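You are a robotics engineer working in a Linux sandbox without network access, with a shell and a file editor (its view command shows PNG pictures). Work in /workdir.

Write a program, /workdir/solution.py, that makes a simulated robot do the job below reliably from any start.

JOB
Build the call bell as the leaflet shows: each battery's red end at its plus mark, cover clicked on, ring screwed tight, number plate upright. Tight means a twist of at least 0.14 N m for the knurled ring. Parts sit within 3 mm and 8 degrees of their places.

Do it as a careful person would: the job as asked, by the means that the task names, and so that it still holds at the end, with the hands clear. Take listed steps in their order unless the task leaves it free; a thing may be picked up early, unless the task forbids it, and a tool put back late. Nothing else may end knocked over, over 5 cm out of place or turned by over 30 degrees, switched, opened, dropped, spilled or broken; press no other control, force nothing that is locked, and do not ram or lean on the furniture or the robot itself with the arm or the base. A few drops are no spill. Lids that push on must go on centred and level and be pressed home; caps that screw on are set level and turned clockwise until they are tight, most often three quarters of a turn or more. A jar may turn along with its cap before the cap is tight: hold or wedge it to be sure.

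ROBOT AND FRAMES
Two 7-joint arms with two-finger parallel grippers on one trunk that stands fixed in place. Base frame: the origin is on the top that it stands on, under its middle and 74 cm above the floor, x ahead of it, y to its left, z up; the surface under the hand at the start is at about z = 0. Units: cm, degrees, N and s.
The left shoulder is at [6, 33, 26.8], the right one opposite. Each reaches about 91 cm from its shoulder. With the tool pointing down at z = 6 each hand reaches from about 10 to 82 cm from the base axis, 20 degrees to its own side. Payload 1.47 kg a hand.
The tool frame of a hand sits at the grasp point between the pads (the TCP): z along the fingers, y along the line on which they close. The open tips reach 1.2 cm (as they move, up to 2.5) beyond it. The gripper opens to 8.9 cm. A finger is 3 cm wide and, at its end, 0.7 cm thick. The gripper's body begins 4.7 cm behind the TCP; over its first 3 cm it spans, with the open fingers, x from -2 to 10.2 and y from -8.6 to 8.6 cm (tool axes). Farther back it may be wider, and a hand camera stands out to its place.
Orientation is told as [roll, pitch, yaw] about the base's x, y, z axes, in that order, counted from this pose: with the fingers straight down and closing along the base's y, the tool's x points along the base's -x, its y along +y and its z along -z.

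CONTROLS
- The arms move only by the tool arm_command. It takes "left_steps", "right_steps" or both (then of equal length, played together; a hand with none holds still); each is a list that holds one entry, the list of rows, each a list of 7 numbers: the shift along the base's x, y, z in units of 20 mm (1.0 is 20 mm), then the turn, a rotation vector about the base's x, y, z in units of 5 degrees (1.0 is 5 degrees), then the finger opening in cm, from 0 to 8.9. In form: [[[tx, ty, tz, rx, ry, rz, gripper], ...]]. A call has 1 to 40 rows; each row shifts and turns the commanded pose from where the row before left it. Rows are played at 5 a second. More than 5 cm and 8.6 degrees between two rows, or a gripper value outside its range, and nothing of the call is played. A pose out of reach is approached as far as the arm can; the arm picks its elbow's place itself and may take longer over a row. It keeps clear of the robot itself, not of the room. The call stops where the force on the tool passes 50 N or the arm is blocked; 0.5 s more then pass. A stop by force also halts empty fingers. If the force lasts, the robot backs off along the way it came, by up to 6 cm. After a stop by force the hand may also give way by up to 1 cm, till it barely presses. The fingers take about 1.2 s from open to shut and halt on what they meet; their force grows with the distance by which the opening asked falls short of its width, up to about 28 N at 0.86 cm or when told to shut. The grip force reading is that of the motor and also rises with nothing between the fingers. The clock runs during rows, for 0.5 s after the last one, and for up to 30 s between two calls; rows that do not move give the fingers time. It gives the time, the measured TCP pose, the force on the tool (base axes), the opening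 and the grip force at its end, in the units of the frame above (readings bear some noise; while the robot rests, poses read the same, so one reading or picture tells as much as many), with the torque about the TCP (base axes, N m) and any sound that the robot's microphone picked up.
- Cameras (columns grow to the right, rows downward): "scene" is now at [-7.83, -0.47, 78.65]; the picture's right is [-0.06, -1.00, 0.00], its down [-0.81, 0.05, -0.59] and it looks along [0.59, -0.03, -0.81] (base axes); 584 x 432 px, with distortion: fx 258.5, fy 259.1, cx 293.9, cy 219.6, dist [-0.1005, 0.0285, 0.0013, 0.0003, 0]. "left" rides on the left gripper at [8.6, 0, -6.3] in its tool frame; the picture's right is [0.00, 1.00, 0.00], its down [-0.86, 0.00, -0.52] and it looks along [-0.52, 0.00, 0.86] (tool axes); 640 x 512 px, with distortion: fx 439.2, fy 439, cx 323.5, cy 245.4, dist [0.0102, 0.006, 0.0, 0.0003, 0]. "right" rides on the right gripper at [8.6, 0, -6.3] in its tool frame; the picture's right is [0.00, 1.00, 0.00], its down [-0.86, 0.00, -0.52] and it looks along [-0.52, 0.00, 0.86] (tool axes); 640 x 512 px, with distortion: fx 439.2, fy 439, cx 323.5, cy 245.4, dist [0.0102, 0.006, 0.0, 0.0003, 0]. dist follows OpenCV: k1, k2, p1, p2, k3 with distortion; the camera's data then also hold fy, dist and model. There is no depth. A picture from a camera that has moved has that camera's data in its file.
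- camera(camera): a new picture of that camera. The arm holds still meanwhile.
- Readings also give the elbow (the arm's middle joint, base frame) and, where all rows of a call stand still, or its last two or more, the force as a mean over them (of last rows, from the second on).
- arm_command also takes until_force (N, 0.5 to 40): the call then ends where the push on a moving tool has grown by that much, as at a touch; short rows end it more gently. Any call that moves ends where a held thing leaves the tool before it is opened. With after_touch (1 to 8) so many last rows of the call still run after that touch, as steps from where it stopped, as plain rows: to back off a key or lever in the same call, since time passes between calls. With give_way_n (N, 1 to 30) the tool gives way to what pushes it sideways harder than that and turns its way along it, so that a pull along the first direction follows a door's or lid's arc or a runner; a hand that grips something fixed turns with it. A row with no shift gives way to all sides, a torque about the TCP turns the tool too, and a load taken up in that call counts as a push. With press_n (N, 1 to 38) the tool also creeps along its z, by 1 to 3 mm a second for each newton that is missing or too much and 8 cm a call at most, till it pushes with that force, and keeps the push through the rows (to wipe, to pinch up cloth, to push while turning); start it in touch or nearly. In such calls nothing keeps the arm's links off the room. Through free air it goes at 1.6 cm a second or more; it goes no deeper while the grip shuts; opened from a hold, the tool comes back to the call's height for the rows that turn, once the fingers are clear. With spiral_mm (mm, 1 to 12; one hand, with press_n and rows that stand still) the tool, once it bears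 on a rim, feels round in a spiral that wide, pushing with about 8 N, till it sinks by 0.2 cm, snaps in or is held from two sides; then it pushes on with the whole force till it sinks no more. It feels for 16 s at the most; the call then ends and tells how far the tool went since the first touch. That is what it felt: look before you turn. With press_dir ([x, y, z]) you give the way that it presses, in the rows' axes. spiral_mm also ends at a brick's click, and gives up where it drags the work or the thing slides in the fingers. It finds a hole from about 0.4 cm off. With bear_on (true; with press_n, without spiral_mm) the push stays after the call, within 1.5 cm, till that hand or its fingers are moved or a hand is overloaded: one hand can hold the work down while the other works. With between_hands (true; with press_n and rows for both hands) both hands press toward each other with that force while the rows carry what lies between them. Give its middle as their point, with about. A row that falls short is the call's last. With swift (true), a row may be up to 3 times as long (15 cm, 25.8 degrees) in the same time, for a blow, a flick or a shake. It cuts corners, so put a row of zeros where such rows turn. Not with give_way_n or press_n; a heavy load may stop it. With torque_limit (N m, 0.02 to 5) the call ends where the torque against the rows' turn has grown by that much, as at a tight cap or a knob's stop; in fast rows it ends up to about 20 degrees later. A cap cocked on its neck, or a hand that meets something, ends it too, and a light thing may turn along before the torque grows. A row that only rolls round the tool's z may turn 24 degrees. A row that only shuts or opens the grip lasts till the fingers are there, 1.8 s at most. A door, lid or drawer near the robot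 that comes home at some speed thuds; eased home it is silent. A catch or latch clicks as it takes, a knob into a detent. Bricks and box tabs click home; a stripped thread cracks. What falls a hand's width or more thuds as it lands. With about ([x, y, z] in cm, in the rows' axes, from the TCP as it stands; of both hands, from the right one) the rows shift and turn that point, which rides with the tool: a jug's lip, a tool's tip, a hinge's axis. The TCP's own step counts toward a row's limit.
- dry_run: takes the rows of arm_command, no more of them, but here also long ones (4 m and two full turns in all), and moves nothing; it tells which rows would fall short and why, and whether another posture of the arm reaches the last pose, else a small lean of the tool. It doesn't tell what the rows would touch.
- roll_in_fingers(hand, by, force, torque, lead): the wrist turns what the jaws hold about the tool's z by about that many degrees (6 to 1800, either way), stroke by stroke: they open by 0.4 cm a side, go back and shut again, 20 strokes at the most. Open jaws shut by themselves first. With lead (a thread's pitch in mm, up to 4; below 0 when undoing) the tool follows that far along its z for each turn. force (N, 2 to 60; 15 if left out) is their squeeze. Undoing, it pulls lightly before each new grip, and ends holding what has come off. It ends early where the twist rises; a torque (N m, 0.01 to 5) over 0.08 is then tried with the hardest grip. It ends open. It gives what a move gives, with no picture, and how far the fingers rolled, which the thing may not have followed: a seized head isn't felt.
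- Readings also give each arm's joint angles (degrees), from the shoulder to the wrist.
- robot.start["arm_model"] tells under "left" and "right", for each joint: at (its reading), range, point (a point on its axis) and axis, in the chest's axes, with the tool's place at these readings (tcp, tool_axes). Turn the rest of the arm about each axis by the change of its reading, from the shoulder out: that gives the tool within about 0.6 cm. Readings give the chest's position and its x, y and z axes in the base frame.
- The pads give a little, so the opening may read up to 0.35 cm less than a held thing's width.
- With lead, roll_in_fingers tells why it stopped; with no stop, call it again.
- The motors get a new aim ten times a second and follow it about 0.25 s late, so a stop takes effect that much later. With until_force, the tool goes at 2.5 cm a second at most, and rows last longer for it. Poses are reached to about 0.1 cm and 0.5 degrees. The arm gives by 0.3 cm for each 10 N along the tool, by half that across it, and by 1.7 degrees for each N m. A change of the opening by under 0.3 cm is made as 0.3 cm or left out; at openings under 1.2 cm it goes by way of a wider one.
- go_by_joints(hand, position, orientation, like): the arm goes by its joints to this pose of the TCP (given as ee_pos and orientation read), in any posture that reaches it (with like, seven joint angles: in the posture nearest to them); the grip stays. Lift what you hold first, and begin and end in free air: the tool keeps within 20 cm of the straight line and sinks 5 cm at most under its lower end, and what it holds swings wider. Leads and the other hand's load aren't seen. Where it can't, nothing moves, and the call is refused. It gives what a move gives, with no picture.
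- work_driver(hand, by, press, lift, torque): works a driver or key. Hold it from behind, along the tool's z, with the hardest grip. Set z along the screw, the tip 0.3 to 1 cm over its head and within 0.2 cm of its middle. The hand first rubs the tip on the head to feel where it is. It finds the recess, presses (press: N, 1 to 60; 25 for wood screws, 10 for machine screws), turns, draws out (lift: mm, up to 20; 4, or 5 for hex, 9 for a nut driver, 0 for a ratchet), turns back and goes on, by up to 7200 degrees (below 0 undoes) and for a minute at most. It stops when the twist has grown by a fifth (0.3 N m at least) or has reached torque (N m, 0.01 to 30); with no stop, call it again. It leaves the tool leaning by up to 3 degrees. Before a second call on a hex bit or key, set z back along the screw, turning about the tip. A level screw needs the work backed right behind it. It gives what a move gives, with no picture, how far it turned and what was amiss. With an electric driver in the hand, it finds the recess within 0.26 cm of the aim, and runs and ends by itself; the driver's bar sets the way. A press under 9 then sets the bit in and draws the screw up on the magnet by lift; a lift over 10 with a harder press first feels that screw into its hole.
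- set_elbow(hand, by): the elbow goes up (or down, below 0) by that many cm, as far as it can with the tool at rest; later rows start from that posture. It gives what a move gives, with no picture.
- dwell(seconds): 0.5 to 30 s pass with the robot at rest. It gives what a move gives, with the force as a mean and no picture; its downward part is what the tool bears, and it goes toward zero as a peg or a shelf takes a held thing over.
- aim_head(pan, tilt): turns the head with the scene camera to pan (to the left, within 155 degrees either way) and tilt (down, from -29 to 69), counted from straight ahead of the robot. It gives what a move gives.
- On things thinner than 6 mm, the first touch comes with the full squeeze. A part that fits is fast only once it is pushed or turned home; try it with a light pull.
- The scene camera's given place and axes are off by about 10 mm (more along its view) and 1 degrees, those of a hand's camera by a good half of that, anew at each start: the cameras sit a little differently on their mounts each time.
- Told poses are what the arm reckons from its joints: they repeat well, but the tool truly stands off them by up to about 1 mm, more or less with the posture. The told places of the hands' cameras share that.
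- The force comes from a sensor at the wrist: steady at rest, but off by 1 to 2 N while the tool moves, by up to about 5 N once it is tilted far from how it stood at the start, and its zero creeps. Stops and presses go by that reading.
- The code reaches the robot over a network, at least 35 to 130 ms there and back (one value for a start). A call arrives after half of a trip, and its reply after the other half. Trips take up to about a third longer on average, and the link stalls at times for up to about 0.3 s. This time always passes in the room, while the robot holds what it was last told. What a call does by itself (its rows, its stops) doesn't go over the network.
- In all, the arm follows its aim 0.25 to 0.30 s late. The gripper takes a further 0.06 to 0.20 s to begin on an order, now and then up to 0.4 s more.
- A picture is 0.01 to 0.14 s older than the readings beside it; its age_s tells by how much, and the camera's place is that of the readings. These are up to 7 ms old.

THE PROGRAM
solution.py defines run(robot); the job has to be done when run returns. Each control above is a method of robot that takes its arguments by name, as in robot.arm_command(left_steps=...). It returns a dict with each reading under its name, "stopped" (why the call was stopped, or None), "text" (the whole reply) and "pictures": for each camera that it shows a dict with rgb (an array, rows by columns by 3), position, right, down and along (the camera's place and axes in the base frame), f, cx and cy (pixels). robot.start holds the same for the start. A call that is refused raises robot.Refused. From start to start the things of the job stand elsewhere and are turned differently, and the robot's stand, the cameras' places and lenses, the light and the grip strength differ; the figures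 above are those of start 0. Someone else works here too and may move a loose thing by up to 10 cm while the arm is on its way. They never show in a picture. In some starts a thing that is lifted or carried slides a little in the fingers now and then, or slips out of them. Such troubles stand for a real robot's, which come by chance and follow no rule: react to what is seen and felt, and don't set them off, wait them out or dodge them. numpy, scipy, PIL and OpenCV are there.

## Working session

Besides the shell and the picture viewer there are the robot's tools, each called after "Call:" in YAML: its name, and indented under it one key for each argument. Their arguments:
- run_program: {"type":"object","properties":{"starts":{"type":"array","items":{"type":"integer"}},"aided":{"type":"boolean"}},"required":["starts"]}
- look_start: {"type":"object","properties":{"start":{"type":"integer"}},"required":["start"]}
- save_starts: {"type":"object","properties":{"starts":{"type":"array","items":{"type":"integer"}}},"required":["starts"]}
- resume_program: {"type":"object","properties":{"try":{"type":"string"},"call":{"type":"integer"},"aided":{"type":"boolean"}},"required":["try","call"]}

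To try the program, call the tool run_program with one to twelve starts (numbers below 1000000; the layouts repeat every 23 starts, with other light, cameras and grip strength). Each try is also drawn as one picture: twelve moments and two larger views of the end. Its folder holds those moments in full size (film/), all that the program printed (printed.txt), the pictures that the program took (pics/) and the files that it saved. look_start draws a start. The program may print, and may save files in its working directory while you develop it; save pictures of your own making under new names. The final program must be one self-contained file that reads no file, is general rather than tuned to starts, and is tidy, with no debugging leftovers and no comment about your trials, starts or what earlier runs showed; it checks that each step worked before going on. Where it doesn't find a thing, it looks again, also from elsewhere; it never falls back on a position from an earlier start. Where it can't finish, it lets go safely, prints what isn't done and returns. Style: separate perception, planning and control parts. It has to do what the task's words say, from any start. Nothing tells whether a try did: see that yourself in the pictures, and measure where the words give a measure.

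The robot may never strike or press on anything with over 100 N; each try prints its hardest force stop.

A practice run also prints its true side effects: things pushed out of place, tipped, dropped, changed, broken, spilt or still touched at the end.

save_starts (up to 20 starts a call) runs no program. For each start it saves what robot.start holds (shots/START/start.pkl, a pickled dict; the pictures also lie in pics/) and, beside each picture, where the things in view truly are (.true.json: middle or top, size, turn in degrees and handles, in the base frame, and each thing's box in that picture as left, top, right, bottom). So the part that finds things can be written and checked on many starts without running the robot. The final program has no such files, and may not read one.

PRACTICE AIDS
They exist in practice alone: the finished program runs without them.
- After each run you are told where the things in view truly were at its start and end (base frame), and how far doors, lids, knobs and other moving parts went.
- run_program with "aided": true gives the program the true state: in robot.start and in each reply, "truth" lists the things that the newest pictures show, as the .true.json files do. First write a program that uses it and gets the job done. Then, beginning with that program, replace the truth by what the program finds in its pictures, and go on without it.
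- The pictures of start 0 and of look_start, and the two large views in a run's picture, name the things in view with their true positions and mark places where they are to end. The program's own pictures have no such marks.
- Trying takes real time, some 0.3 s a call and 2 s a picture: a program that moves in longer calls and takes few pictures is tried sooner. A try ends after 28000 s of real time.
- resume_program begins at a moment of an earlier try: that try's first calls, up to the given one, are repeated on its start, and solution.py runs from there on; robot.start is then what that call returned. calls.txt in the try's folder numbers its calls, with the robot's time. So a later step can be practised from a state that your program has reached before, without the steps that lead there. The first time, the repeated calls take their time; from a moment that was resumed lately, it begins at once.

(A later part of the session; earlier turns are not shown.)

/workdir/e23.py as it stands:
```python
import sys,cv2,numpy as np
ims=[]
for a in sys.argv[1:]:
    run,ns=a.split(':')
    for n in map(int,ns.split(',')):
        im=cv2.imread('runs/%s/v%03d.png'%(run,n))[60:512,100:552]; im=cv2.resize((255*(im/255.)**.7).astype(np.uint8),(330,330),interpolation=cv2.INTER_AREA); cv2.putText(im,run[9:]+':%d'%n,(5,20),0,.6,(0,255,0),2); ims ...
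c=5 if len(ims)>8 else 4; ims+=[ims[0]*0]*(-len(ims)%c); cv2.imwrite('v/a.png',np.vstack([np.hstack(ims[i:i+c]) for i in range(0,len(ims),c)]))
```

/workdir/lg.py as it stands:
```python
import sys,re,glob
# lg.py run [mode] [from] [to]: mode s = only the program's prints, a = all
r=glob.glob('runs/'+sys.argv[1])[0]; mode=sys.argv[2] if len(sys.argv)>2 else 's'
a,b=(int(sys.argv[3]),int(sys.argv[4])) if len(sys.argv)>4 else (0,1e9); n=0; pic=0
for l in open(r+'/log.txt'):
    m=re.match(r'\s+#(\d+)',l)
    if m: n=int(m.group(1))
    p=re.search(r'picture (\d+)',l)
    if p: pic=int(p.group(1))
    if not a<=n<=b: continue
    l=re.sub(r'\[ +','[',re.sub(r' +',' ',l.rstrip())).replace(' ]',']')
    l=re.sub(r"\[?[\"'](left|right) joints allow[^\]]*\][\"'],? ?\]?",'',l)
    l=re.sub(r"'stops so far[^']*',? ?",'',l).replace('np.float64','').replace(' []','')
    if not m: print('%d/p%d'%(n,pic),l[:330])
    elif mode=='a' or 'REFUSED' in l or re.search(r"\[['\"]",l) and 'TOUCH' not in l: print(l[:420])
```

View /workdir/v/a.png

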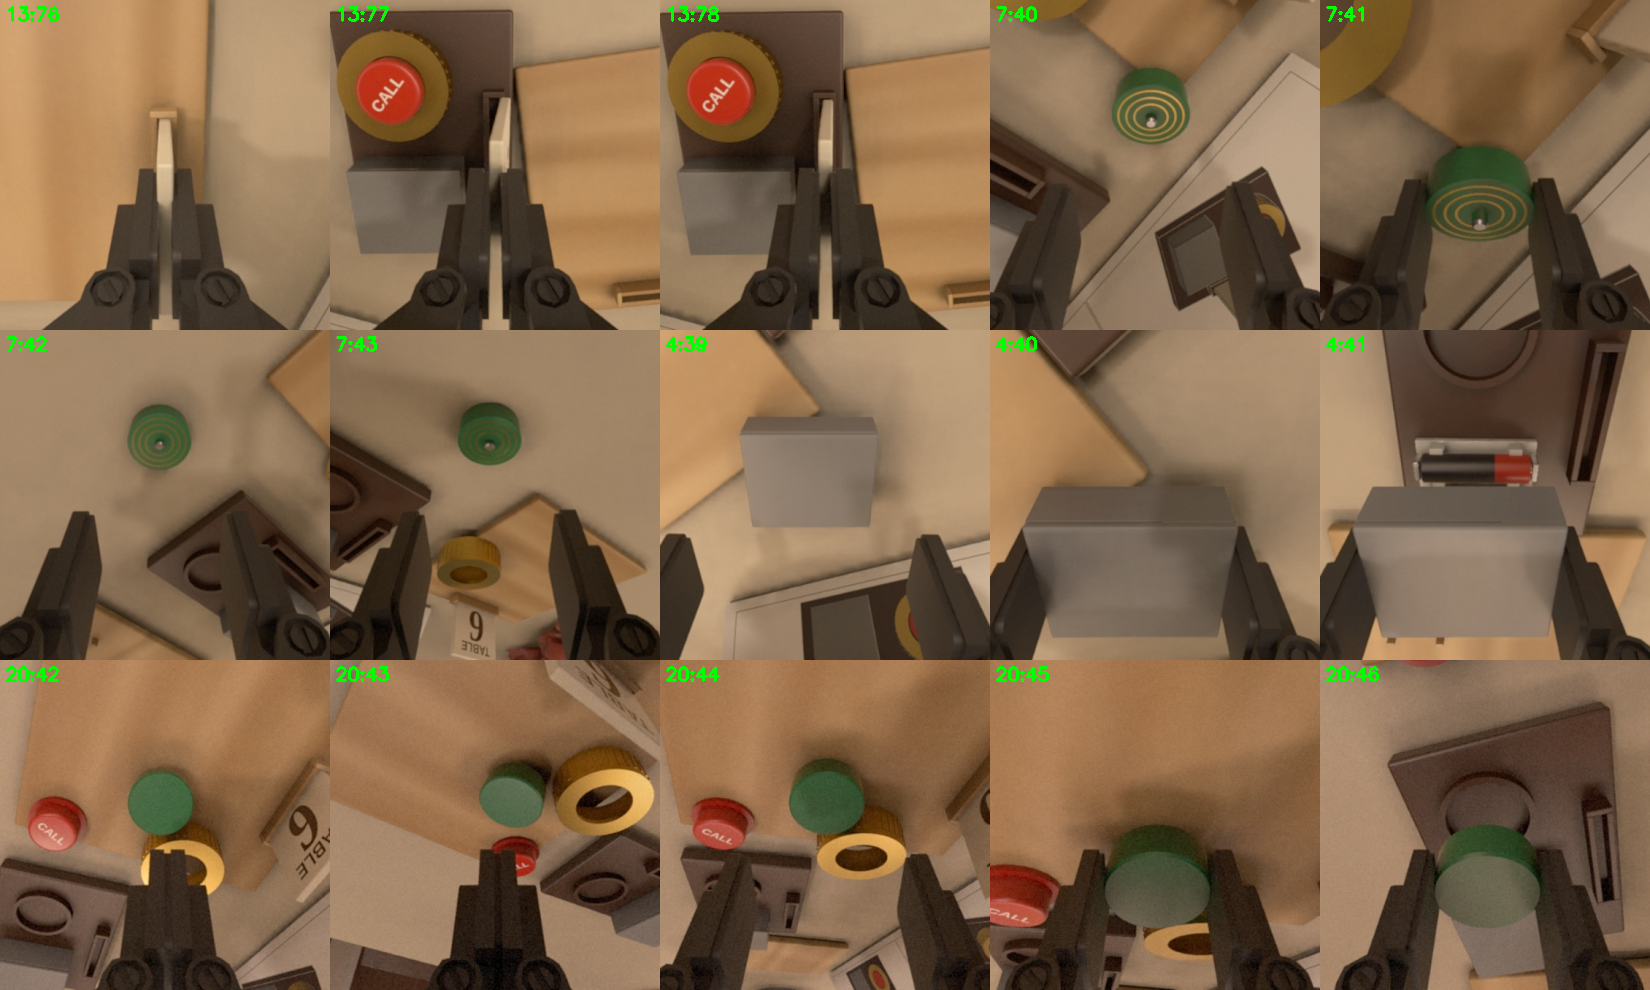

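```bash
cd /workdir && python e23.py 024_start13:80,81,82,83 024_start15:14,15,16,17; f() { python lg.py "$@" | grep -v "refit\|foot " | sed 's/{.*}//; s/cpu[0-9.]*//' | cut -c1-125; }; f 024_start15 s 38 72; f 024_start15 s 190 215 | grep "locate\|misfit"; f 024_start15 s 323 425 | grep "locate\|module:\|again\|imprint"
```

```text
38/p13  first touch 0.90
 #39 t69  ar l [55.12, 18.96, 5.14] [0.3, 26.2, 166.7] F [0.1, -0.4, 0.2] Mz 0.01 w 1.36  ['the left tool went since the firs
40/p13  after spiral 0.36
46/p15 locate battery [55.34 18.82 2.9] yaw -13.5 tilt 14.3 [0.78 0.69]
46/p15  misfit 2.74 0.50 165.7
46/p15  misfit 0.23 0.50 14.3
50/p15  touch 0.78
51/p15  pressed 0.77
57/p17 locate battery [55.1 18.81 2.69] yaw -12.9 tilt 13.3 [0.77 0.68]
57/p17  misfit 0.04 0.29 13.3
57/p17 battery: it is not home yet
61/p19 locate battery [55.11 18.79 2.69] yaw -12.6 tilt 13.5 [0.72 0.77]
61/p19  misfit 2.71 0.29 166.4
61/p19  misfit 0.07 0.29 13.6
65/p19  touch 0.69
66/p19  pressed 0.69
72/p21 locate battery [55.07 18.81 2.78] yaw -13.6 tilt 12.3 [0.78 0.7]
72/p21  misfit 0.01 0.38 12.3
72/p21 battery: it is not home yet
196/p53 locate battery [55.17 18.79 2.82] yaw -14.5 tilt 11.3 [0.78 0.69]
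196/p53  misfit 0.09 0.42 11.4
200/p55 locate battery [55.17 18.79 2.8] yaw -14.4 tilt 12.8 [0.69 0.79]
200/p55  misfit 2.69 0.40 167.1
200/p55  misfit 0.11 0.40 12.9
211/p57 locate battery [54.95 18.89 2.55] yaw -14.0 tilt 5.2 [0.73 0.73]
211/p57  misfit 0.12 0.15 5.2
215/p59 locate battery [41.33 9.36 0.68] yaw -143.9 tilt 0.0 [0.79 0.71]
215/p59  misfit 14.78 -1.72 49.4
323/p83 module: it did not go into its seat
339/p87 locate module [52.75 10.36 2.35] yaw 163.3 tilt 8.2 [0.65 0.66]
348/p89  imprint module 0.36 516 402
365/p93 locate module [52.83 10.3 2.33] yaw -151.4 tilt 8.5 [0.5 0.74]
374/p95  imprint module 0.39 515 418
393/p99 locate module [52.58 10.38 1.95] yaw -159.5 tilt 7.0 [0.52 0.7]
393/p99 module: there is no way to get hold of it
397/p101 locate module [52.53 10.47 2.47] yaw -158.5 tilt 7.9 [0.66 0.82]
405/p103  imprint module 0.54 497 407
421/p107 locate module [52.59 10.47 2.44] yaw -154.6 tilt 0.0 [0.41 0.68]
421/p107 again module [([52.5, 10.5, 2.4], 0.77), ([51.8, 10.6, 3.4], 0.6)]
425/p109 locate module [52.54 10.49 2.42] yaw -94.0 tilt 0.0 [0.79 0.64]
```

View /workdir/v/a.png

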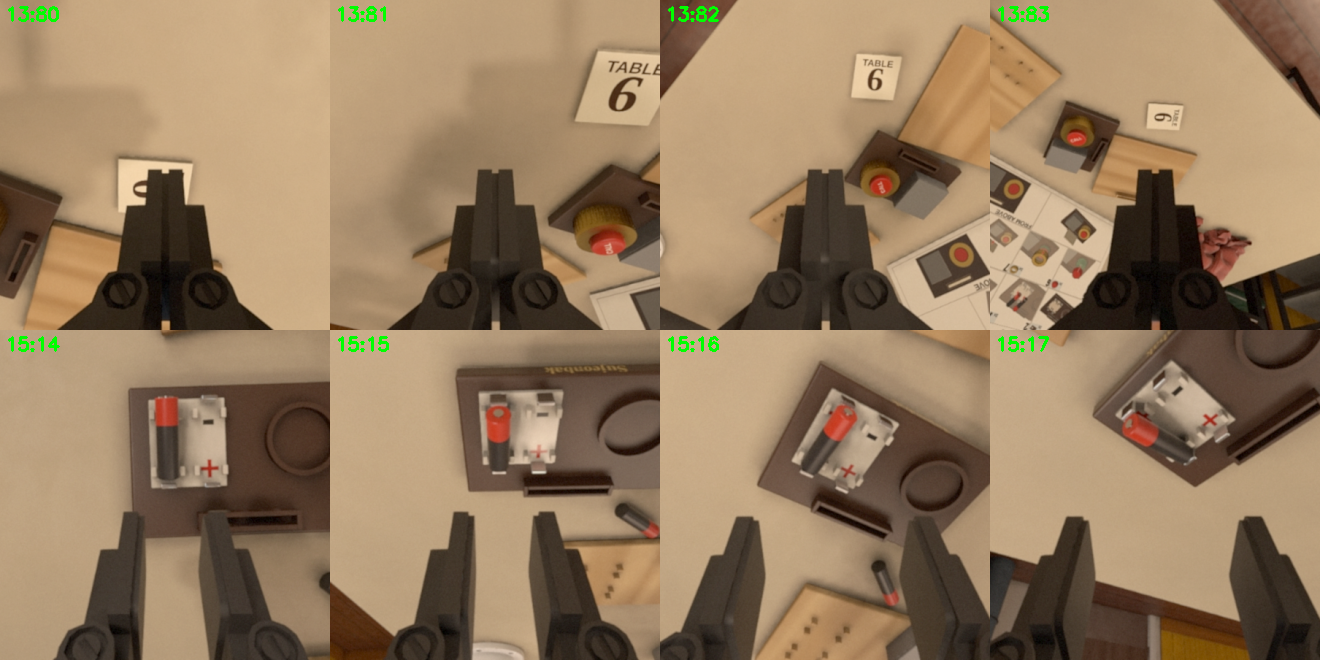

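```bash
cd /workdir && wc -l src/*.py && cat src/g_job.py
```

```text
   242 src/a_geometry.py
   296 src/b_models.py
   157 src/c1_views.py
   178 src/c2_search.py
   242 src/c3_scene.py
   343 src/d_planning.py
   195 src/e_control.py
   222 src/f_scout.py
   245 src/g_job.py
  2120 total
# ======================================================================================
# The job: building the bell
# ======================================================================================

STEPS = ("battery", "battery", "cover", "module", "button", "ring", "plate")
ON_SEAT = {"battery": (0.4, 1.1, 16), "cover": (0.3, 1.0, 8), "module": (0.22, 0.2, 6), "button": (0.27, 0.2, 15),
           "ring": (0.25, 0.3, 5), "plate": (0.3, 0.4, 5)}
TIGHT_RING = shift(*COLLAR, 1.5)
TWIST = 0.24


class Builder:
    """Fits the parts one after the other, and checks each."""

    def __init__(self, robot):
        self.link, self.world = Link(robot), World()
        self.planner = Planner(self.world, [Arm(self.link, "left"), Arm(self.link, "right")])
        self.mover = Mover(self.planner)
        self.scout = Scout(self.link, self.mover)
        self.foot = self.scout.foot
        self.seats, self.todo, self.restaged = {}, list(STEPS), set()

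    def build(self):
        self.seats = seats(self.scout.survey())
        while self.todo:
            part = self.world.first(self.todo[0])
            if part is None:
                raise Trouble(f"no {self.todo[0]} was found")
            self.scout.mount(part, self.fit(part))
            self.todo.pop(0)

    def fit(self, part):
        """Brings a part to its seat and makes it fast there, over again where that fails; returns the seat."""
        failures = 0
        for _ in range(12):
            arm = self.mover.active
            try:
                if arm.load is None:
                    self.scout.locate(part, self.seats[part.kind])
                    seat = self.seat_under(part)
                    if seat is not None:
                        return self.fasten(part, seat)
                    arm, failures, self.link.heard = self.pick(part), 0, ""
                if failures >= (1 if arm.slid else 2) or not self.put(arm):
                    self.set_aside(arm)
                    failures = 0
            except Lost:
                raise
            except Trouble as trouble:
                print(f"{part.kind}: {trouble}")
                failures += 1
        raise Trouble(f"the {part.kind} could not be fitted")

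    def goals(self, part):
        return [goal for seat in self.seats[part.kind] for goal in alike(part, self.foot.frame @ seat)]

    def seat_under(self, part):
        """The seat in which the part sits, or on which it only needs to be pressed home; else None."""
        for seat in self.seats[part.kind]:
            side, height, angle = misfit(part, self.foot.frame @ seat)
            print("   misfit %.2f %.2f %.1f" % (side, height, angle))  # DEV
            if all(np.array([side, height, angle]) < ON_SEAT[part.kind]) and height > -0.6:
                return seat
        return None

    def pick(self, part):
        """Takes a part with the arm and the grip that suit it best; returns the arm."""
        plans = self.planner.transfers(self.mover.by_turns(), part, self.goals(part), self.planner.free_places(part, self.foot))
        print("plans", [(p.arm.hand, round(p.cost, 1), p.grip.cost) for p in plans[:4]])  # DEV
        for _, arm, grip, joints in plans[:6]:
            try:
                self.scout.prepare(arm)
                arm.open(grip.wide)
                self.mover.travel(arm, [joints])
                break
            except NoWay:
                continue
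        else:
            raise Trouble("there is no way to get hold of it")
        self.scout.check_part(arm, part)
        grasp, lift = part.frame @ grip.grasp, part.frame[:3, 2]
        above = pose(PICK_LIFT * lift) @ grasp
        try:
            arm.settle(above)
            if arm.feel(grasp, 1.5, 5) > 0.25:
                raise Trouble("the fingers met something on the way down")
            arm.open(0.0)
            if not arm.holds(grip.width):
                raise Trouble("the fingers did not close on it")
        except Trouble:
            arm.shunned.append(joints)
            arm.open(grip.wide)
            arm.line(above, 6)
            raise
        offset = apply(inverse(arm.tool), grasp[:3, 3]) * (1, 0, 1)
        arm.load, arm.grip, arm.hold = part, grip, pose(offset) @ grip.hold
        self.scout.note_load(arm)
        arm.line(above, 5)
        return arm

    def put(self, arm):
        """Brings the load to its seat; tells whether its grip would do for that."""
        part = arm.load
        cost, goal, joints = self.planner.placing(arm, part, arm.grip, self.goals(part), as_held=True)
        print("   placing %.1f" % cost)  # DEV
        if arm.grip.by_ends or cost > (7 if part.kind != "plate" and part not in self.restaged else 99):
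            return False
        seat, entry = inverse(self.foot.frame) @ goal, HANDLING[part.kind].entry
        self.mover.travel(arm, [joints])
        for height in (entry + 0.5, entry + 0.3):
            self.scout.check_foot(arm, self.scout.check_load(arm))
            goal = self.foot.frame @ seat @ inverse(arm.hold)
            arm.settle(pose(goal[:3, 3] * (1, 1, 0) + UP * max(arm.tool[2, 3], goal[2, 3] + height), goal[:3, :3]))
            arm.settle(shift(z=height) @ goal)
        self.insert(arm, goal)
        self.let_go(arm)
        return True

    def insert(self, arm, goal):
        """Lowers the load into its seat, feeling for the way in where it catches."""
        handling = HANDLING[arm.load.kind]
        height = arm.feel(shift(z=-1.0) @ goal) - 1.0
        print("   first touch %.2f" % height)  # DEV
        if height > 0.2:
            height = arm.wiggle_in(handling.push) - goal[2, 3]
            print("   after spiral %.2f" % height)  # DEV
        if not -0.45 < height < handling.enough:
            arm.line(shift(z=handling.entry + 2.5) @ goal, 5)
            raise Trouble("it did not go into its seat")

    def let_go(self, arm):
        part = arm.unload()
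        arm.open(arm.grip.loose)
        arm.rise(part.shape.top - HANDLING[part.kind].tips + 2.0)

    def set_aside(self, arm):
        """Puts the load down on a free place; the plate, which would fall over, only settles there between the fingers."""
        part = arm.load
        cost, goal, joints = self.planner.placing(arm, part, arm.grip, self.planner.free_places(part, self.foot), as_held=True)
        if cost == np.inf:
            raise Trouble("there is no free place for it")
        self.mover.travel(arm, [joints])
        self.restaged.add(part)
        goal = goal @ inverse(arm.hold)
        if arm.feel(shift(z=1.5) @ goal, 2.5) < 0.2:
            arm.feel(shift(z=-1.5) @ goal, 0.8)
        if part.kind != "plate":
            return self.let_go(arm)
        arm.unload()
        arm.open(1.25)
        arm.open(0.0)
        arm.load, arm.hold = part, inverse(arm.tool) @ standing(*part.frame[:2, 3], 0, yaw_of(part.frame))
        self.scout.note_load(arm, 0.8)
        arm.rise(3.0)

    def set_down(self, arm):
        """Puts the load down on whatever is right below it."""
        arm.feel(shift(z=-arm.load.frame[2, 3] - 0.6) @ arm.tool, 2.0)
        self.let_go(arm)

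    def fasten(self, part, seat):
        """Does what a part needs once it is on its seat; returns the seat in which it ends."""
        if part.kind == "ring":
            self.tighten(part)
            return TIGHT_RING
        if part.kind in ("battery", "cover"):
            self.press_home(part, seat)
        self.seats[part.kind] = [other for other in self.seats[part.kind] if other is not seat]
        return seat

    def press_home(self, part, seat):
        """Presses on the middle of a part with the shut fingertips, and checks that it is down."""
        arm = self.mover.active
        top = apply(self.foot.frame @ seat, part.shape.top * UP)
        presses = self.planner.presses(arm, top, [part])
        arm.open(0.0)
        tool = presses[self.mover.travel(arm, [joints for _, joints in presses])][0]
        arm.settle(shift(z=1.5) @ tool)
        print("   touch %.2f" % (arm.feel(shift(z=-0.3) @ tool) - 0.3))  # DEV
        arm.press(30)
        if part.kind == "cover" and "snap" not in self.link.heard:
            arm.press(40)
        print("   pressed %.2f" % (arm.tool[2, 3] - tool[2, 3]), self.link.heard)  # DEV
        arm.line(shift(z=3) @ tool, 4)
        arm.open(5.0)
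        self.scout.locate(part, [])
        side, height, angle = misfit(part, self.foot.frame @ seat)
        print("   misfit %.2f %.2f %.1f" % (side, height, angle))  # DEV
        if side > 0.25 or height > 0.2 or angle > 6:
            raise Trouble("it is not home yet")

    def tighten(self, ring):
        """Screws the ring down, stroke by stroke, till the twist shows that it is tight."""
        grip = Grip(ring)
        opening, turned = grip.width + 0.75, 0
        for _ in range(14):
            ring.frame = self.foot.frame @ shift(*COLLAR, max(1.9 - 0.4 * turned / 800, 1.7))
            plans = [(*self.planner.stroke(arm, ring, grip, opening), arm) for arm in self.mover.by_turns()]
            angle, tool, joints, arm = max(plans, key=lambda plan: plan[0] + 120 * (plan[3] is self.mover.active))
            if angle < 45:
                raise Trouble("no hand has room to turn it")
            self.scout.prepare(arm)
            arm.open(opening)
            grasp = inverse(self.foot.frame) @ tool
            self.mover.travel(arm, [joints])
            self.scout.check_foot(arm, self.scout.snap(arm))
            tool = self.foot.frame @ grasp
            arm.settle(shift(z=2.0) @ tool)
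            try:
                if arm.feel(tool, 1.5, 5) > 0.3:
                    raise Trouble("the fingers met something on the way down")
                arm.open(0.0)
                if not arm.holds(grip.width):
                    raise Trouble("the fingers did not close on it")
                idle = arm.read("moment")[2]
                stopped = arm.play([(0, 0, 0, 0, 0, -6)] * (angle // 6), press_n=9, torque_limit=TWIST)
                twist = arm.read("moment")[2] - idle
            finally:
                arm.open(opening)
                arm.rise(4.0)
            turned += angle
            print("   stroke", angle, turned, "twist %.2f" % twist, stopped)  # DEV
            if stopped:
                return
        raise Trouble("it does not get tight")

    def finish(self):
        """Lets go of what is still held and takes the hands clear."""
        arm = self.mover.active
        for step in (self.set_aside, self.set_down):
            with suppress(Trouble):
                if arm.load is not None:
                    step(arm)
        with suppress(Trouble):
            self.mover.park()


def run(robot):
    builder = Builder(robot)
    try:
        builder.build()
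        print("The call bell is built.")
    except Trouble as trouble:
        print(f"Not done: {', '.join(builder.todo)} ({trouble})")
    builder.finish()
```

```bash
cd /workdir && cat src/f_scout.py && cat src/e_control.py
```

```text
# ======================================================================================
# The job: looking around
# ======================================================================================

STATIONS = [(0, 38, 36), (0, 24, 8), (0, 46, 10), (0, 68, 10),
            (1, 26, -20), (0, 12, 14), (0, 62, 34), (0, 84, 8), (0, -10, 22),
            (1, 48, -32), (1, 76, -18), (1, 12, -12), (1, -10, -22)]
CLOSE = (20, 27, 36)
KIT = {"battery": 2, "cover": 1, "module": 1, "button": 1, "ring": 1, "plate": 1}


class Scout:
    """Takes the pictures that perception needs, and keeps the world up to date."""

    def __init__(self, link, mover):
        self.link, self.mover, self.planner, self.arms = link, mover, mover.planner, mover.arms
        self.world = self.planner.world
        pictures = link.robot.start["pictures"]
        self.cameras = {arm: Camera(inverse(arm.tool) @ told_pose(pictures[arm.hand])) for arm in self.arms}
        self.foot, self.fitted = Thing("foot"), []

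    def robot_bodies(self, looking=None):
        bodies = [solid.corners() for solid in MAST]
        for arm in self.arms:
            bodies += arm.chain.bodies(arm.joints)[:1 if arm is looking else None]
        return bodies

    def snap(self, arm):
        picture = self.link.call("camera", camera=arm.hand)["pictures"][arm.hand]
        return View(self.cameras[arm], picture, arm.opening, self.robot_bodies(arm))

    def look_at(self, arm, target, distances, earlier=(), **options):
        self.mover.travel(arm, self.planner.viewpoints(arm, target, distances, [view.eye for view in earlier], **options))
        return self.snap(arm)

    def overview(self):
        """A picture from the head."""
        self.link.call("aim_head", pan=10, tilt=60)
        view = View(Camera(), self.link.call("camera", camera="scene")["pictures"]["scene"], robot_bodies=self.robot_bodies())
        view.camera.table = table_colour([view])
        return view

    def tour(self, stations, earlier=()):
        """Wide views from those of the stations that can be reached; a camera's first ones also calibrate it."""
        views = []
        for index, x, y in stations:
            try:
                views.append(self.look_at(self.arms[index], np.array([x, y, 0.0]), [52], earlier, tilts=(0, 10, 20)))
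            except NoWay:
                continue
        for camera in {view.camera for view in views if not view.camera.calibrated}:
            calibrate(camera, [view for view in views if view.camera is camera])
        return views

    def survey(self):
        """Finds the whole kit and what stands around it; returns the ways to the plus marks."""
        self.mover.clear_view()
        overview, views, stations = self.overview(), self.tour(STATIONS[:4]), STATIONS[4:]
        while True:
            leaflets = search_for(Thing("leaflet"), views + [overview], [])[:1]
            feet = search_for(self.foot, views, leaflets)
            if leaflets and feet or not stations:
                break
            views += self.tour([stations.pop(0)])
        if not feet:
            raise Lost("the foot is nowhere to be seen")
        self.foot.frame = feet[0].frame
        fit_edges(self.foot, views, leaflets, ON_TABLE)
        for leaflet in leaflets:
            leaflet.frame = Search(leaflet, views, []).refine(leaflet.frame, (1.2, 1.2, 0, 0, 0, 2)).frame
        self.world.things, self.world.unseen = leaflets + [self.foot], 8.0
        while not self.take_stock(views) and stations:
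            views += self.tour([stations.pop(0)])
        self.world.unseen = 0.0
        return self.read_marks()

    def take_stock(self, views):
        """Finds the boards, the parts and the cloth afresh; tells whether nothing is missing."""
        things = self.world.things = self.world.all("leaflet", "foot")
        things += find_boards(views, things)
        for kind, count in list(KIT.items())[:-1]:
            things += search_for(Thing(kind), views, things)[:count]
        for board in self.world.all("parts board"):
            things += filter(None, [find_plate(board, views, self.world.besides(board))])
        for board in self.world.all("battery board"):
            face_cradles(board, views, self.world.besides(board))
        self.world.cloth = find_cloth(views, things)
        print("stock", [(t.kind, t.middle.round(1).tolist(), round(yaw_of(t.frame)), round(t.score, 2)) for t in things])  # DEV
        return all(len(self.world.all(kind)) == count for kind, count in KIT.items())

    def read_marks(self):
        """Looks at the foot from close by, till its pose and its plus marks are clear; returns the ways to the marks."""
        seen = []
        for _ in range(4):
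            arm, views = self.close_views(self.foot.middle, seen)
            if self.refit(self.foot, views):
                seen += views
                ways = find_plus_marks(self.foot, seen)
                if ways:
                    return ways
            else:
                self.find_foot(arm, views[-1])
                seen = []
        raise Trouble("the plus marks cannot be made out")

    def prepare(self, arm):
        """Makes sure that the arm's camera is calibrated."""
        stations = [station for station in STATIONS if self.arms[station[0]] is arm]
        while not self.cameras[arm].calibrated:
            if not stations:
                raise NoWay(f"the {arm.hand} camera could not be calibrated")
            self.tour([stations.pop(0)])

    def find_again(self, thing, arm, views):
        """Searches for a thing that is not where it was: in these views, then around its last place, then everywhere."""
        def tries():
            yield views
            wide = []
            for distance in (38, 48):
                if self.planner.viewpoints(arm, thing.middle, [distance]):
                    wide.append(self.look_at(arm, thing.middle, [distance], wide))
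                    yield wide
            for stations in 2 * [STATIONS[:4], STATIONS[5:9], STATIONS[4:5] + STATIONS[9:]]:
                latest = self.tour([each for each in stations if arm.load is None or self.arms[each[0]] is arm], wide)
                wide = wide + latest
                yield latest

        others = self.world.besides(thing)
        on_foot = self.world.besides(thing, self.foot) + [Thing(kind, self.foot.frame @ seat) for kind, seat in self.fitted]
        for group in filter(None, tries()):
            found = search_for(thing, group, others)
            if not found and thing is not self.foot:
                found = search_for(thing, group, on_foot, lambda places: self.foot.distance(places) < 1.0, (FLOOR, 2.4, 3.5))
            print("again", thing.kind, [(t.middle.round(1).tolist(), round(t.score, 2)) for t in found])  # DEV
            if found:
                thing.frame = found[0].frame
                return
        raise Lost(f"the {thing.kind} is nowhere to be seen")

    def close_views(self, target, earlier=()):
        """Two close views of a spot from different sides, by the working arm if it can."""
        for arm in self.mover.by_turns():
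            if self.planner.viewpoints(arm, target, CLOSE):
                with suppress(NoWay):
                    self.prepare(arm)
                    first = self.look_at(arm, target, CLOSE, earlier)
                    return arm, [first, self.look_at(arm, target, CLOSE, [*earlier, first])]
        raise NoWay("no hand can get a look at it")

    def locate(self, part, seats):
        """Finds exactly how a part lies, which may be in one of these seats on the foot, and the things beside it."""
        for _ in range(4):
            arm, views = self.close_views(part.middle)
            if self.foot.distance(part.middle) < 3.5 and not self.refit(self.foot, views):
                self.find_foot(arm, views[-1])
            scores = pin_down(part, views, self.world.besides(part), [self.foot.frame @ seat for seat in seats])
            print("locate", part.kind, part.middle, "yaw %.1f tilt %.1f" % (yaw_of(part.frame), angle_between(part.frame[:3, 2], UP)), scores)  # DEV
            if scores.min() > 0.33 and scores.mean() > 0.57:
                for board in self.world.all("battery board", "parts board"):
                    if board.distance(part.middle) < 3.5 and self.refit(board, views) and board.shape.studs:
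                        face_cradles(board, views, self.world.besides(board))
                        print("   board", board.middle, yaw_of(board.frame))  # DEV
                return
            self.find_again(part, arm, views[-1:])
        raise Trouble(f"the {part.kind} cannot be made out clearly")

    def refit(self, thing, views):
        """Corrects the pose of the foot or a board; tells whether the views show it about where it was."""
        fit = thing.at(thing.frame)
        shares = fit_edges(fit, views, self.world.besides(thing), ON_TABLE, (8, 5, 3, 1.5))
        print("   refit", thing.kind, shares, np.r_[difference(fit.frame, thing.frame)])  # DEV
        if shares.mean() > 0.35:
            thing.frame = standing(*fit.frame[:2, 3], 0, yaw_of(fit.frame))
        return shares.mean() > 0.35

    def find_foot(self, arm, view):
        """Finds the foot after it has been moved."""
        for _ in range(3):
            self.find_again(self.foot, arm, [view])
            view = self.look_at(arm, self.foot.middle, [26, 34])
            if follow_foot(self.foot, view, self.world.besides(self.foot)):
                return
        raise Trouble("the foot cannot be made out clearly")

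    def check_foot(self, arm, view):
        """Corrects the foot's pose by a view from above it, or finds it again and gives up the present move."""
        if not follow_foot(self.foot, view, self.world.besides(self.foot)):
            self.find_foot(arm, view)
            raise Trouble("the foot has been moved")

    def check_part(self, arm, part):
        """Corrects a part's pose by a view from right above it."""
        view, seen = self.snap(arm), part.at(part.frame)
        share = fit_edges(seen, [view], self.world.besides(part), (0.15, 0.15, 0.01, 0.3, 0.3, 2), (6, 4, 2, 1.5))[0]
        print("   check", part.kind, "%.2f" % share, np.r_[difference(seen.frame, part.frame)])  # DEV
        if share < 0.33 or np.linalg.norm(seen.middle - part.middle) > 0.45:
            raise Trouble(f"the {part.kind} is no longer where it was")
        part.frame = seen.frame

    def note_load(self, arm, doubt=0.12):
        """Notes how a part sits in the fingers while it rests on its support."""
        view = self.snap(arm)
        arm.load.frame = view.tool @ arm.hold
        take_imprint(arm.load, view, self.world.besides(arm.load), doubt)
        arm.hold, arm.slid = inverse(view.tool) @ arm.load.frame, False

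    def check_load(self, arm):
        """Finds how the load sits in the fingers by now, unless it is the plate, which shows only its edge; returns the view."""
        view = self.snap(arm)
        arm.load.frame = view.tool @ arm.hold
        if arm.load.kind != "plate":
            arm.slid |= fit_load(arm.load, view)
            arm.hold = inverse(view.tool) @ arm.load.frame
        return view

    def mount(self, part, seat):
        """Notes that a part now belongs to the foot."""
        self.world.things.remove(part)
        self.fitted.append((part.kind, seat))
        self.foot.shape = foot_shape([(SHAPES[kind], frame) for kind, frame in self.fitted])


# ======================================================================================
# Control
# ======================================================================================

STILL = np.zeros(6)
GIVE = 0.05  # cm by which the arm yields to each newton
DOWNWARD = [0.0, 0.0, -1.0]


class Link:
    """The line to the robot; it keeps the newest readings and what the microphone has picked up."""

    def __init__(self, robot):
        self.robot, self.readings = robot, robot.start
        self.heard = ""

    def call(self, name, **arguments):
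        try:
            reply = getattr(self.robot, name)(**arguments)
        except self.robot.Refused as refusal:
            raise NoWay(f"{name} was refused: {refusal}") from None
        if "left_ee_pos" in reply:
            self.readings = reply
        self.heard += " ".join(line for line in reply["text"].splitlines() if line.startswith("heard"))
        return reply


class Arm:
    """One arm with its gripper, and what that holds.

    It remembers postures: those it has passed, those it was refused and those from which a pick has failed.
    """

    FLIP = turn(y=180)

    def __init__(self, link, hand):
        self.link, self.hand = link, hand
        self.chain = Chain(link.robot.start, hand)
        self.rest, self.trail, self.refused, self.shunned = self.joints, [], [], []
        self.order = WIDE_OPEN
        self.load = self.grip = self.hold = None
        self.slid = False

    def read(self, name):
        return np.array(self.link.readings[f"{self.hand}_{name}"], float)

    @property
    def tool(self):
        axes = Rotation.from_euler("xyz", self.read("orientation"), degrees=True).as_matrix()
        return pose(self.read("ee_pos"), axes) @ self.FLIP

    @property
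    def joints(self):
        return self.read("joint angles")

    @property
    def opening(self):
        return float(self.read("grip_width"))

    def holds(self, width):
        """Whether the fingers have halted on something of that width."""
        return max(width - 0.65, 0.12) < self.opening < width + 0.35

    def unload(self):
        """Gives up the load, and returns it."""
        part, self.load = self.load, None
        part.imprint = None
        return part

    def track_load(self):
        """Keeps the load's pose with the tool's, and notices when it has gone."""
        if self.load is not None:
            self.load.frame = self.tool @ self.hold
            if not self.holds(self.grip.width):
                part = self.unload()
                part.frame = standing(*part.frame[:2, 3], 0, yaw_of(part.frame))
                raise Trouble(f"the {part.kind} slipped out of the fingers")

    def play(self, steps, **options):
        """Plays rows of shifts and turns; tells why they were stopped, or None."""
        rows = [[*(step[:3] / 2).tolist(), *(step[3:] / 5).tolist(), float(self.order)] for step in np.array(steps, float)]
        for first in range(0, len(rows), 40):
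            stopped = self.link.call("arm_command", **{f"{self.hand}_steps": [rows[first:first + 40]]}, **options)["stopped"]
            self.track_load()
            if stopped:
                return stopped
        return None

    def line(self, goal, speed=10.0, **options):
        """Moves the tool straight to the goal at about speed cm a second."""
        offset, spin = difference(goal, self.tool)
        count = int(np.ceil(max(np.linalg.norm(offset) * 5 / speed, np.linalg.norm(spin) / 5, 1)))
        return self.play([np.r_[offset, spin] / count] * count + [STILL], **options)

    def rise(self, height, speed=6.0):
        return self.line(shift(z=height) @ self.tool, speed)

    def settle(self, goal):
        """Moves to the goal in free air and corrects what is left."""
        for _ in range(3):
            offset, spin = difference(goal, self.tool)
            if np.linalg.norm(offset * (1, 1, 0.4)) < 0.06 and np.linalg.norm(spin) < 0.6:
                break
            if self.line(goal, 3.0, until_force=12):
                raise Trouble(f"the {self.hand} hand met something on its way")
        offset, spin = difference(goal, self.tool)
        if np.linalg.norm(offset) > 0.3 or np.linalg.norm(spin) > 3:
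            raise NoWay(f"the {self.hand} arm fell short")

    def feel(self, goal, speed=0.6, force=4.5):
        """Moves slowly towards the goal till something is touched; tells how far above the goal the tool ends."""
        self.line(goal, speed, until_force=force)
        return self.tool[2, 3] - goal[2, 3]

    def press(self, force):
        """Pushes down ever harder, up to that force."""
        self.line(shift(z=-1.5 * GIVE * force - 1.0) @ self.tool, 0.8, until_force=force)

    def wiggle_in(self, force):
        """Feels round for the way in, pushes down with that force and eases off; tells how low the tool came."""
        idle = self.read("ft_force")[2]
        self.play([STILL] * 10, press_n=force, press_dir=DOWNWARD, spiral_mm=2.5)
        height = self.tool[2, 3]
        self.play([np.r_[GIVE * np.clip(self.read("ft_force")[2] - idle - 2, 0, 50) * UP, 0, 0, 0] / 2] * 2)
        return height

    def open(self, opening):
        self.order = min(opening, WIDE_OPEN)
        if abs(self.opening - self.order) > 0.1:
            self.play([STILL] * 2)

    def go(self, joints):
        """Goes to a posture by the joints, in ever shorter legs where that is refused; notes where it cannot go."""
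        tool = self.chain.forward(joints)[0][0]
        angles = Rotation.from_matrix((tool @ self.FLIP)[:3, :3]).as_euler("xyz", degrees=True)
        try:
            stopped = self.link.call("go_by_joints", hand=self.hand, position=tool[:3, 3].tolist(),
                                     orientation=angles.tolist(), like=joints.tolist())["stopped"]
        except NoWay:
            if np.linalg.norm((joints - self.joints) * SWAY) < 36:
                self.refused.append(joints)
                raise
            self.go((self.joints + joints) / 2)
            return self.go(joints)
        self.trail.append(self.joints)
        self.track_load()
        if stopped or np.linalg.norm(self.tool[:3, 3] - tool[:3, 3]) > 1.5:
            self.refused.append(joints)
            raise NoWay(f"the {self.hand} arm did not get there")


class Mover:
    """Takes one arm at a time through free air; the other one waits at its rest."""

    def __init__(self, planner):
        self.planner, self.arms = planner, planner.arms
        self.active = self.arms[0]

    def clear_view(self):
        """Lifts both hands and takes them to rests at the sides."""
        for arm in self.arms:
            arm.rise(max(0.0, 38 - arm.tool[2, 3]), 12)
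            arm.rest = arm.joints
        for arm in reversed(self.arms):
            self.follow(arm, [REST])
            arm.rest, arm.refused = arm.joints, []

    def follow(self, arm, postures):
        """Goes to the first of the postures to which there is a clear way; tells which one that was."""
        for index, joints in enumerate(postures[:6]):
            for _ in range(4):
                stops = self.planner.route(arm, joints)
                if stops is None:
                    break
                with suppress(NoWay):
                    for stop in stops:
                        arm.go(stop)
                    return index
        raise NoWay(f"there is no clear way for the {arm.hand} arm")

    def park(self):
        if np.abs(self.active.joints - self.active.rest).max() > 10:
            self.follow(self.active, [self.active.rest])

    def travel(self, arm, postures):
        if arm is not self.active and len(postures):
            self.park()
            self.active = arm
        return self.follow(arm, postures)

    def by_turns(self):
        """The arms, the working one first."""
        return sorted(self.arms, key=lambda arm: arm is not self.active)
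```

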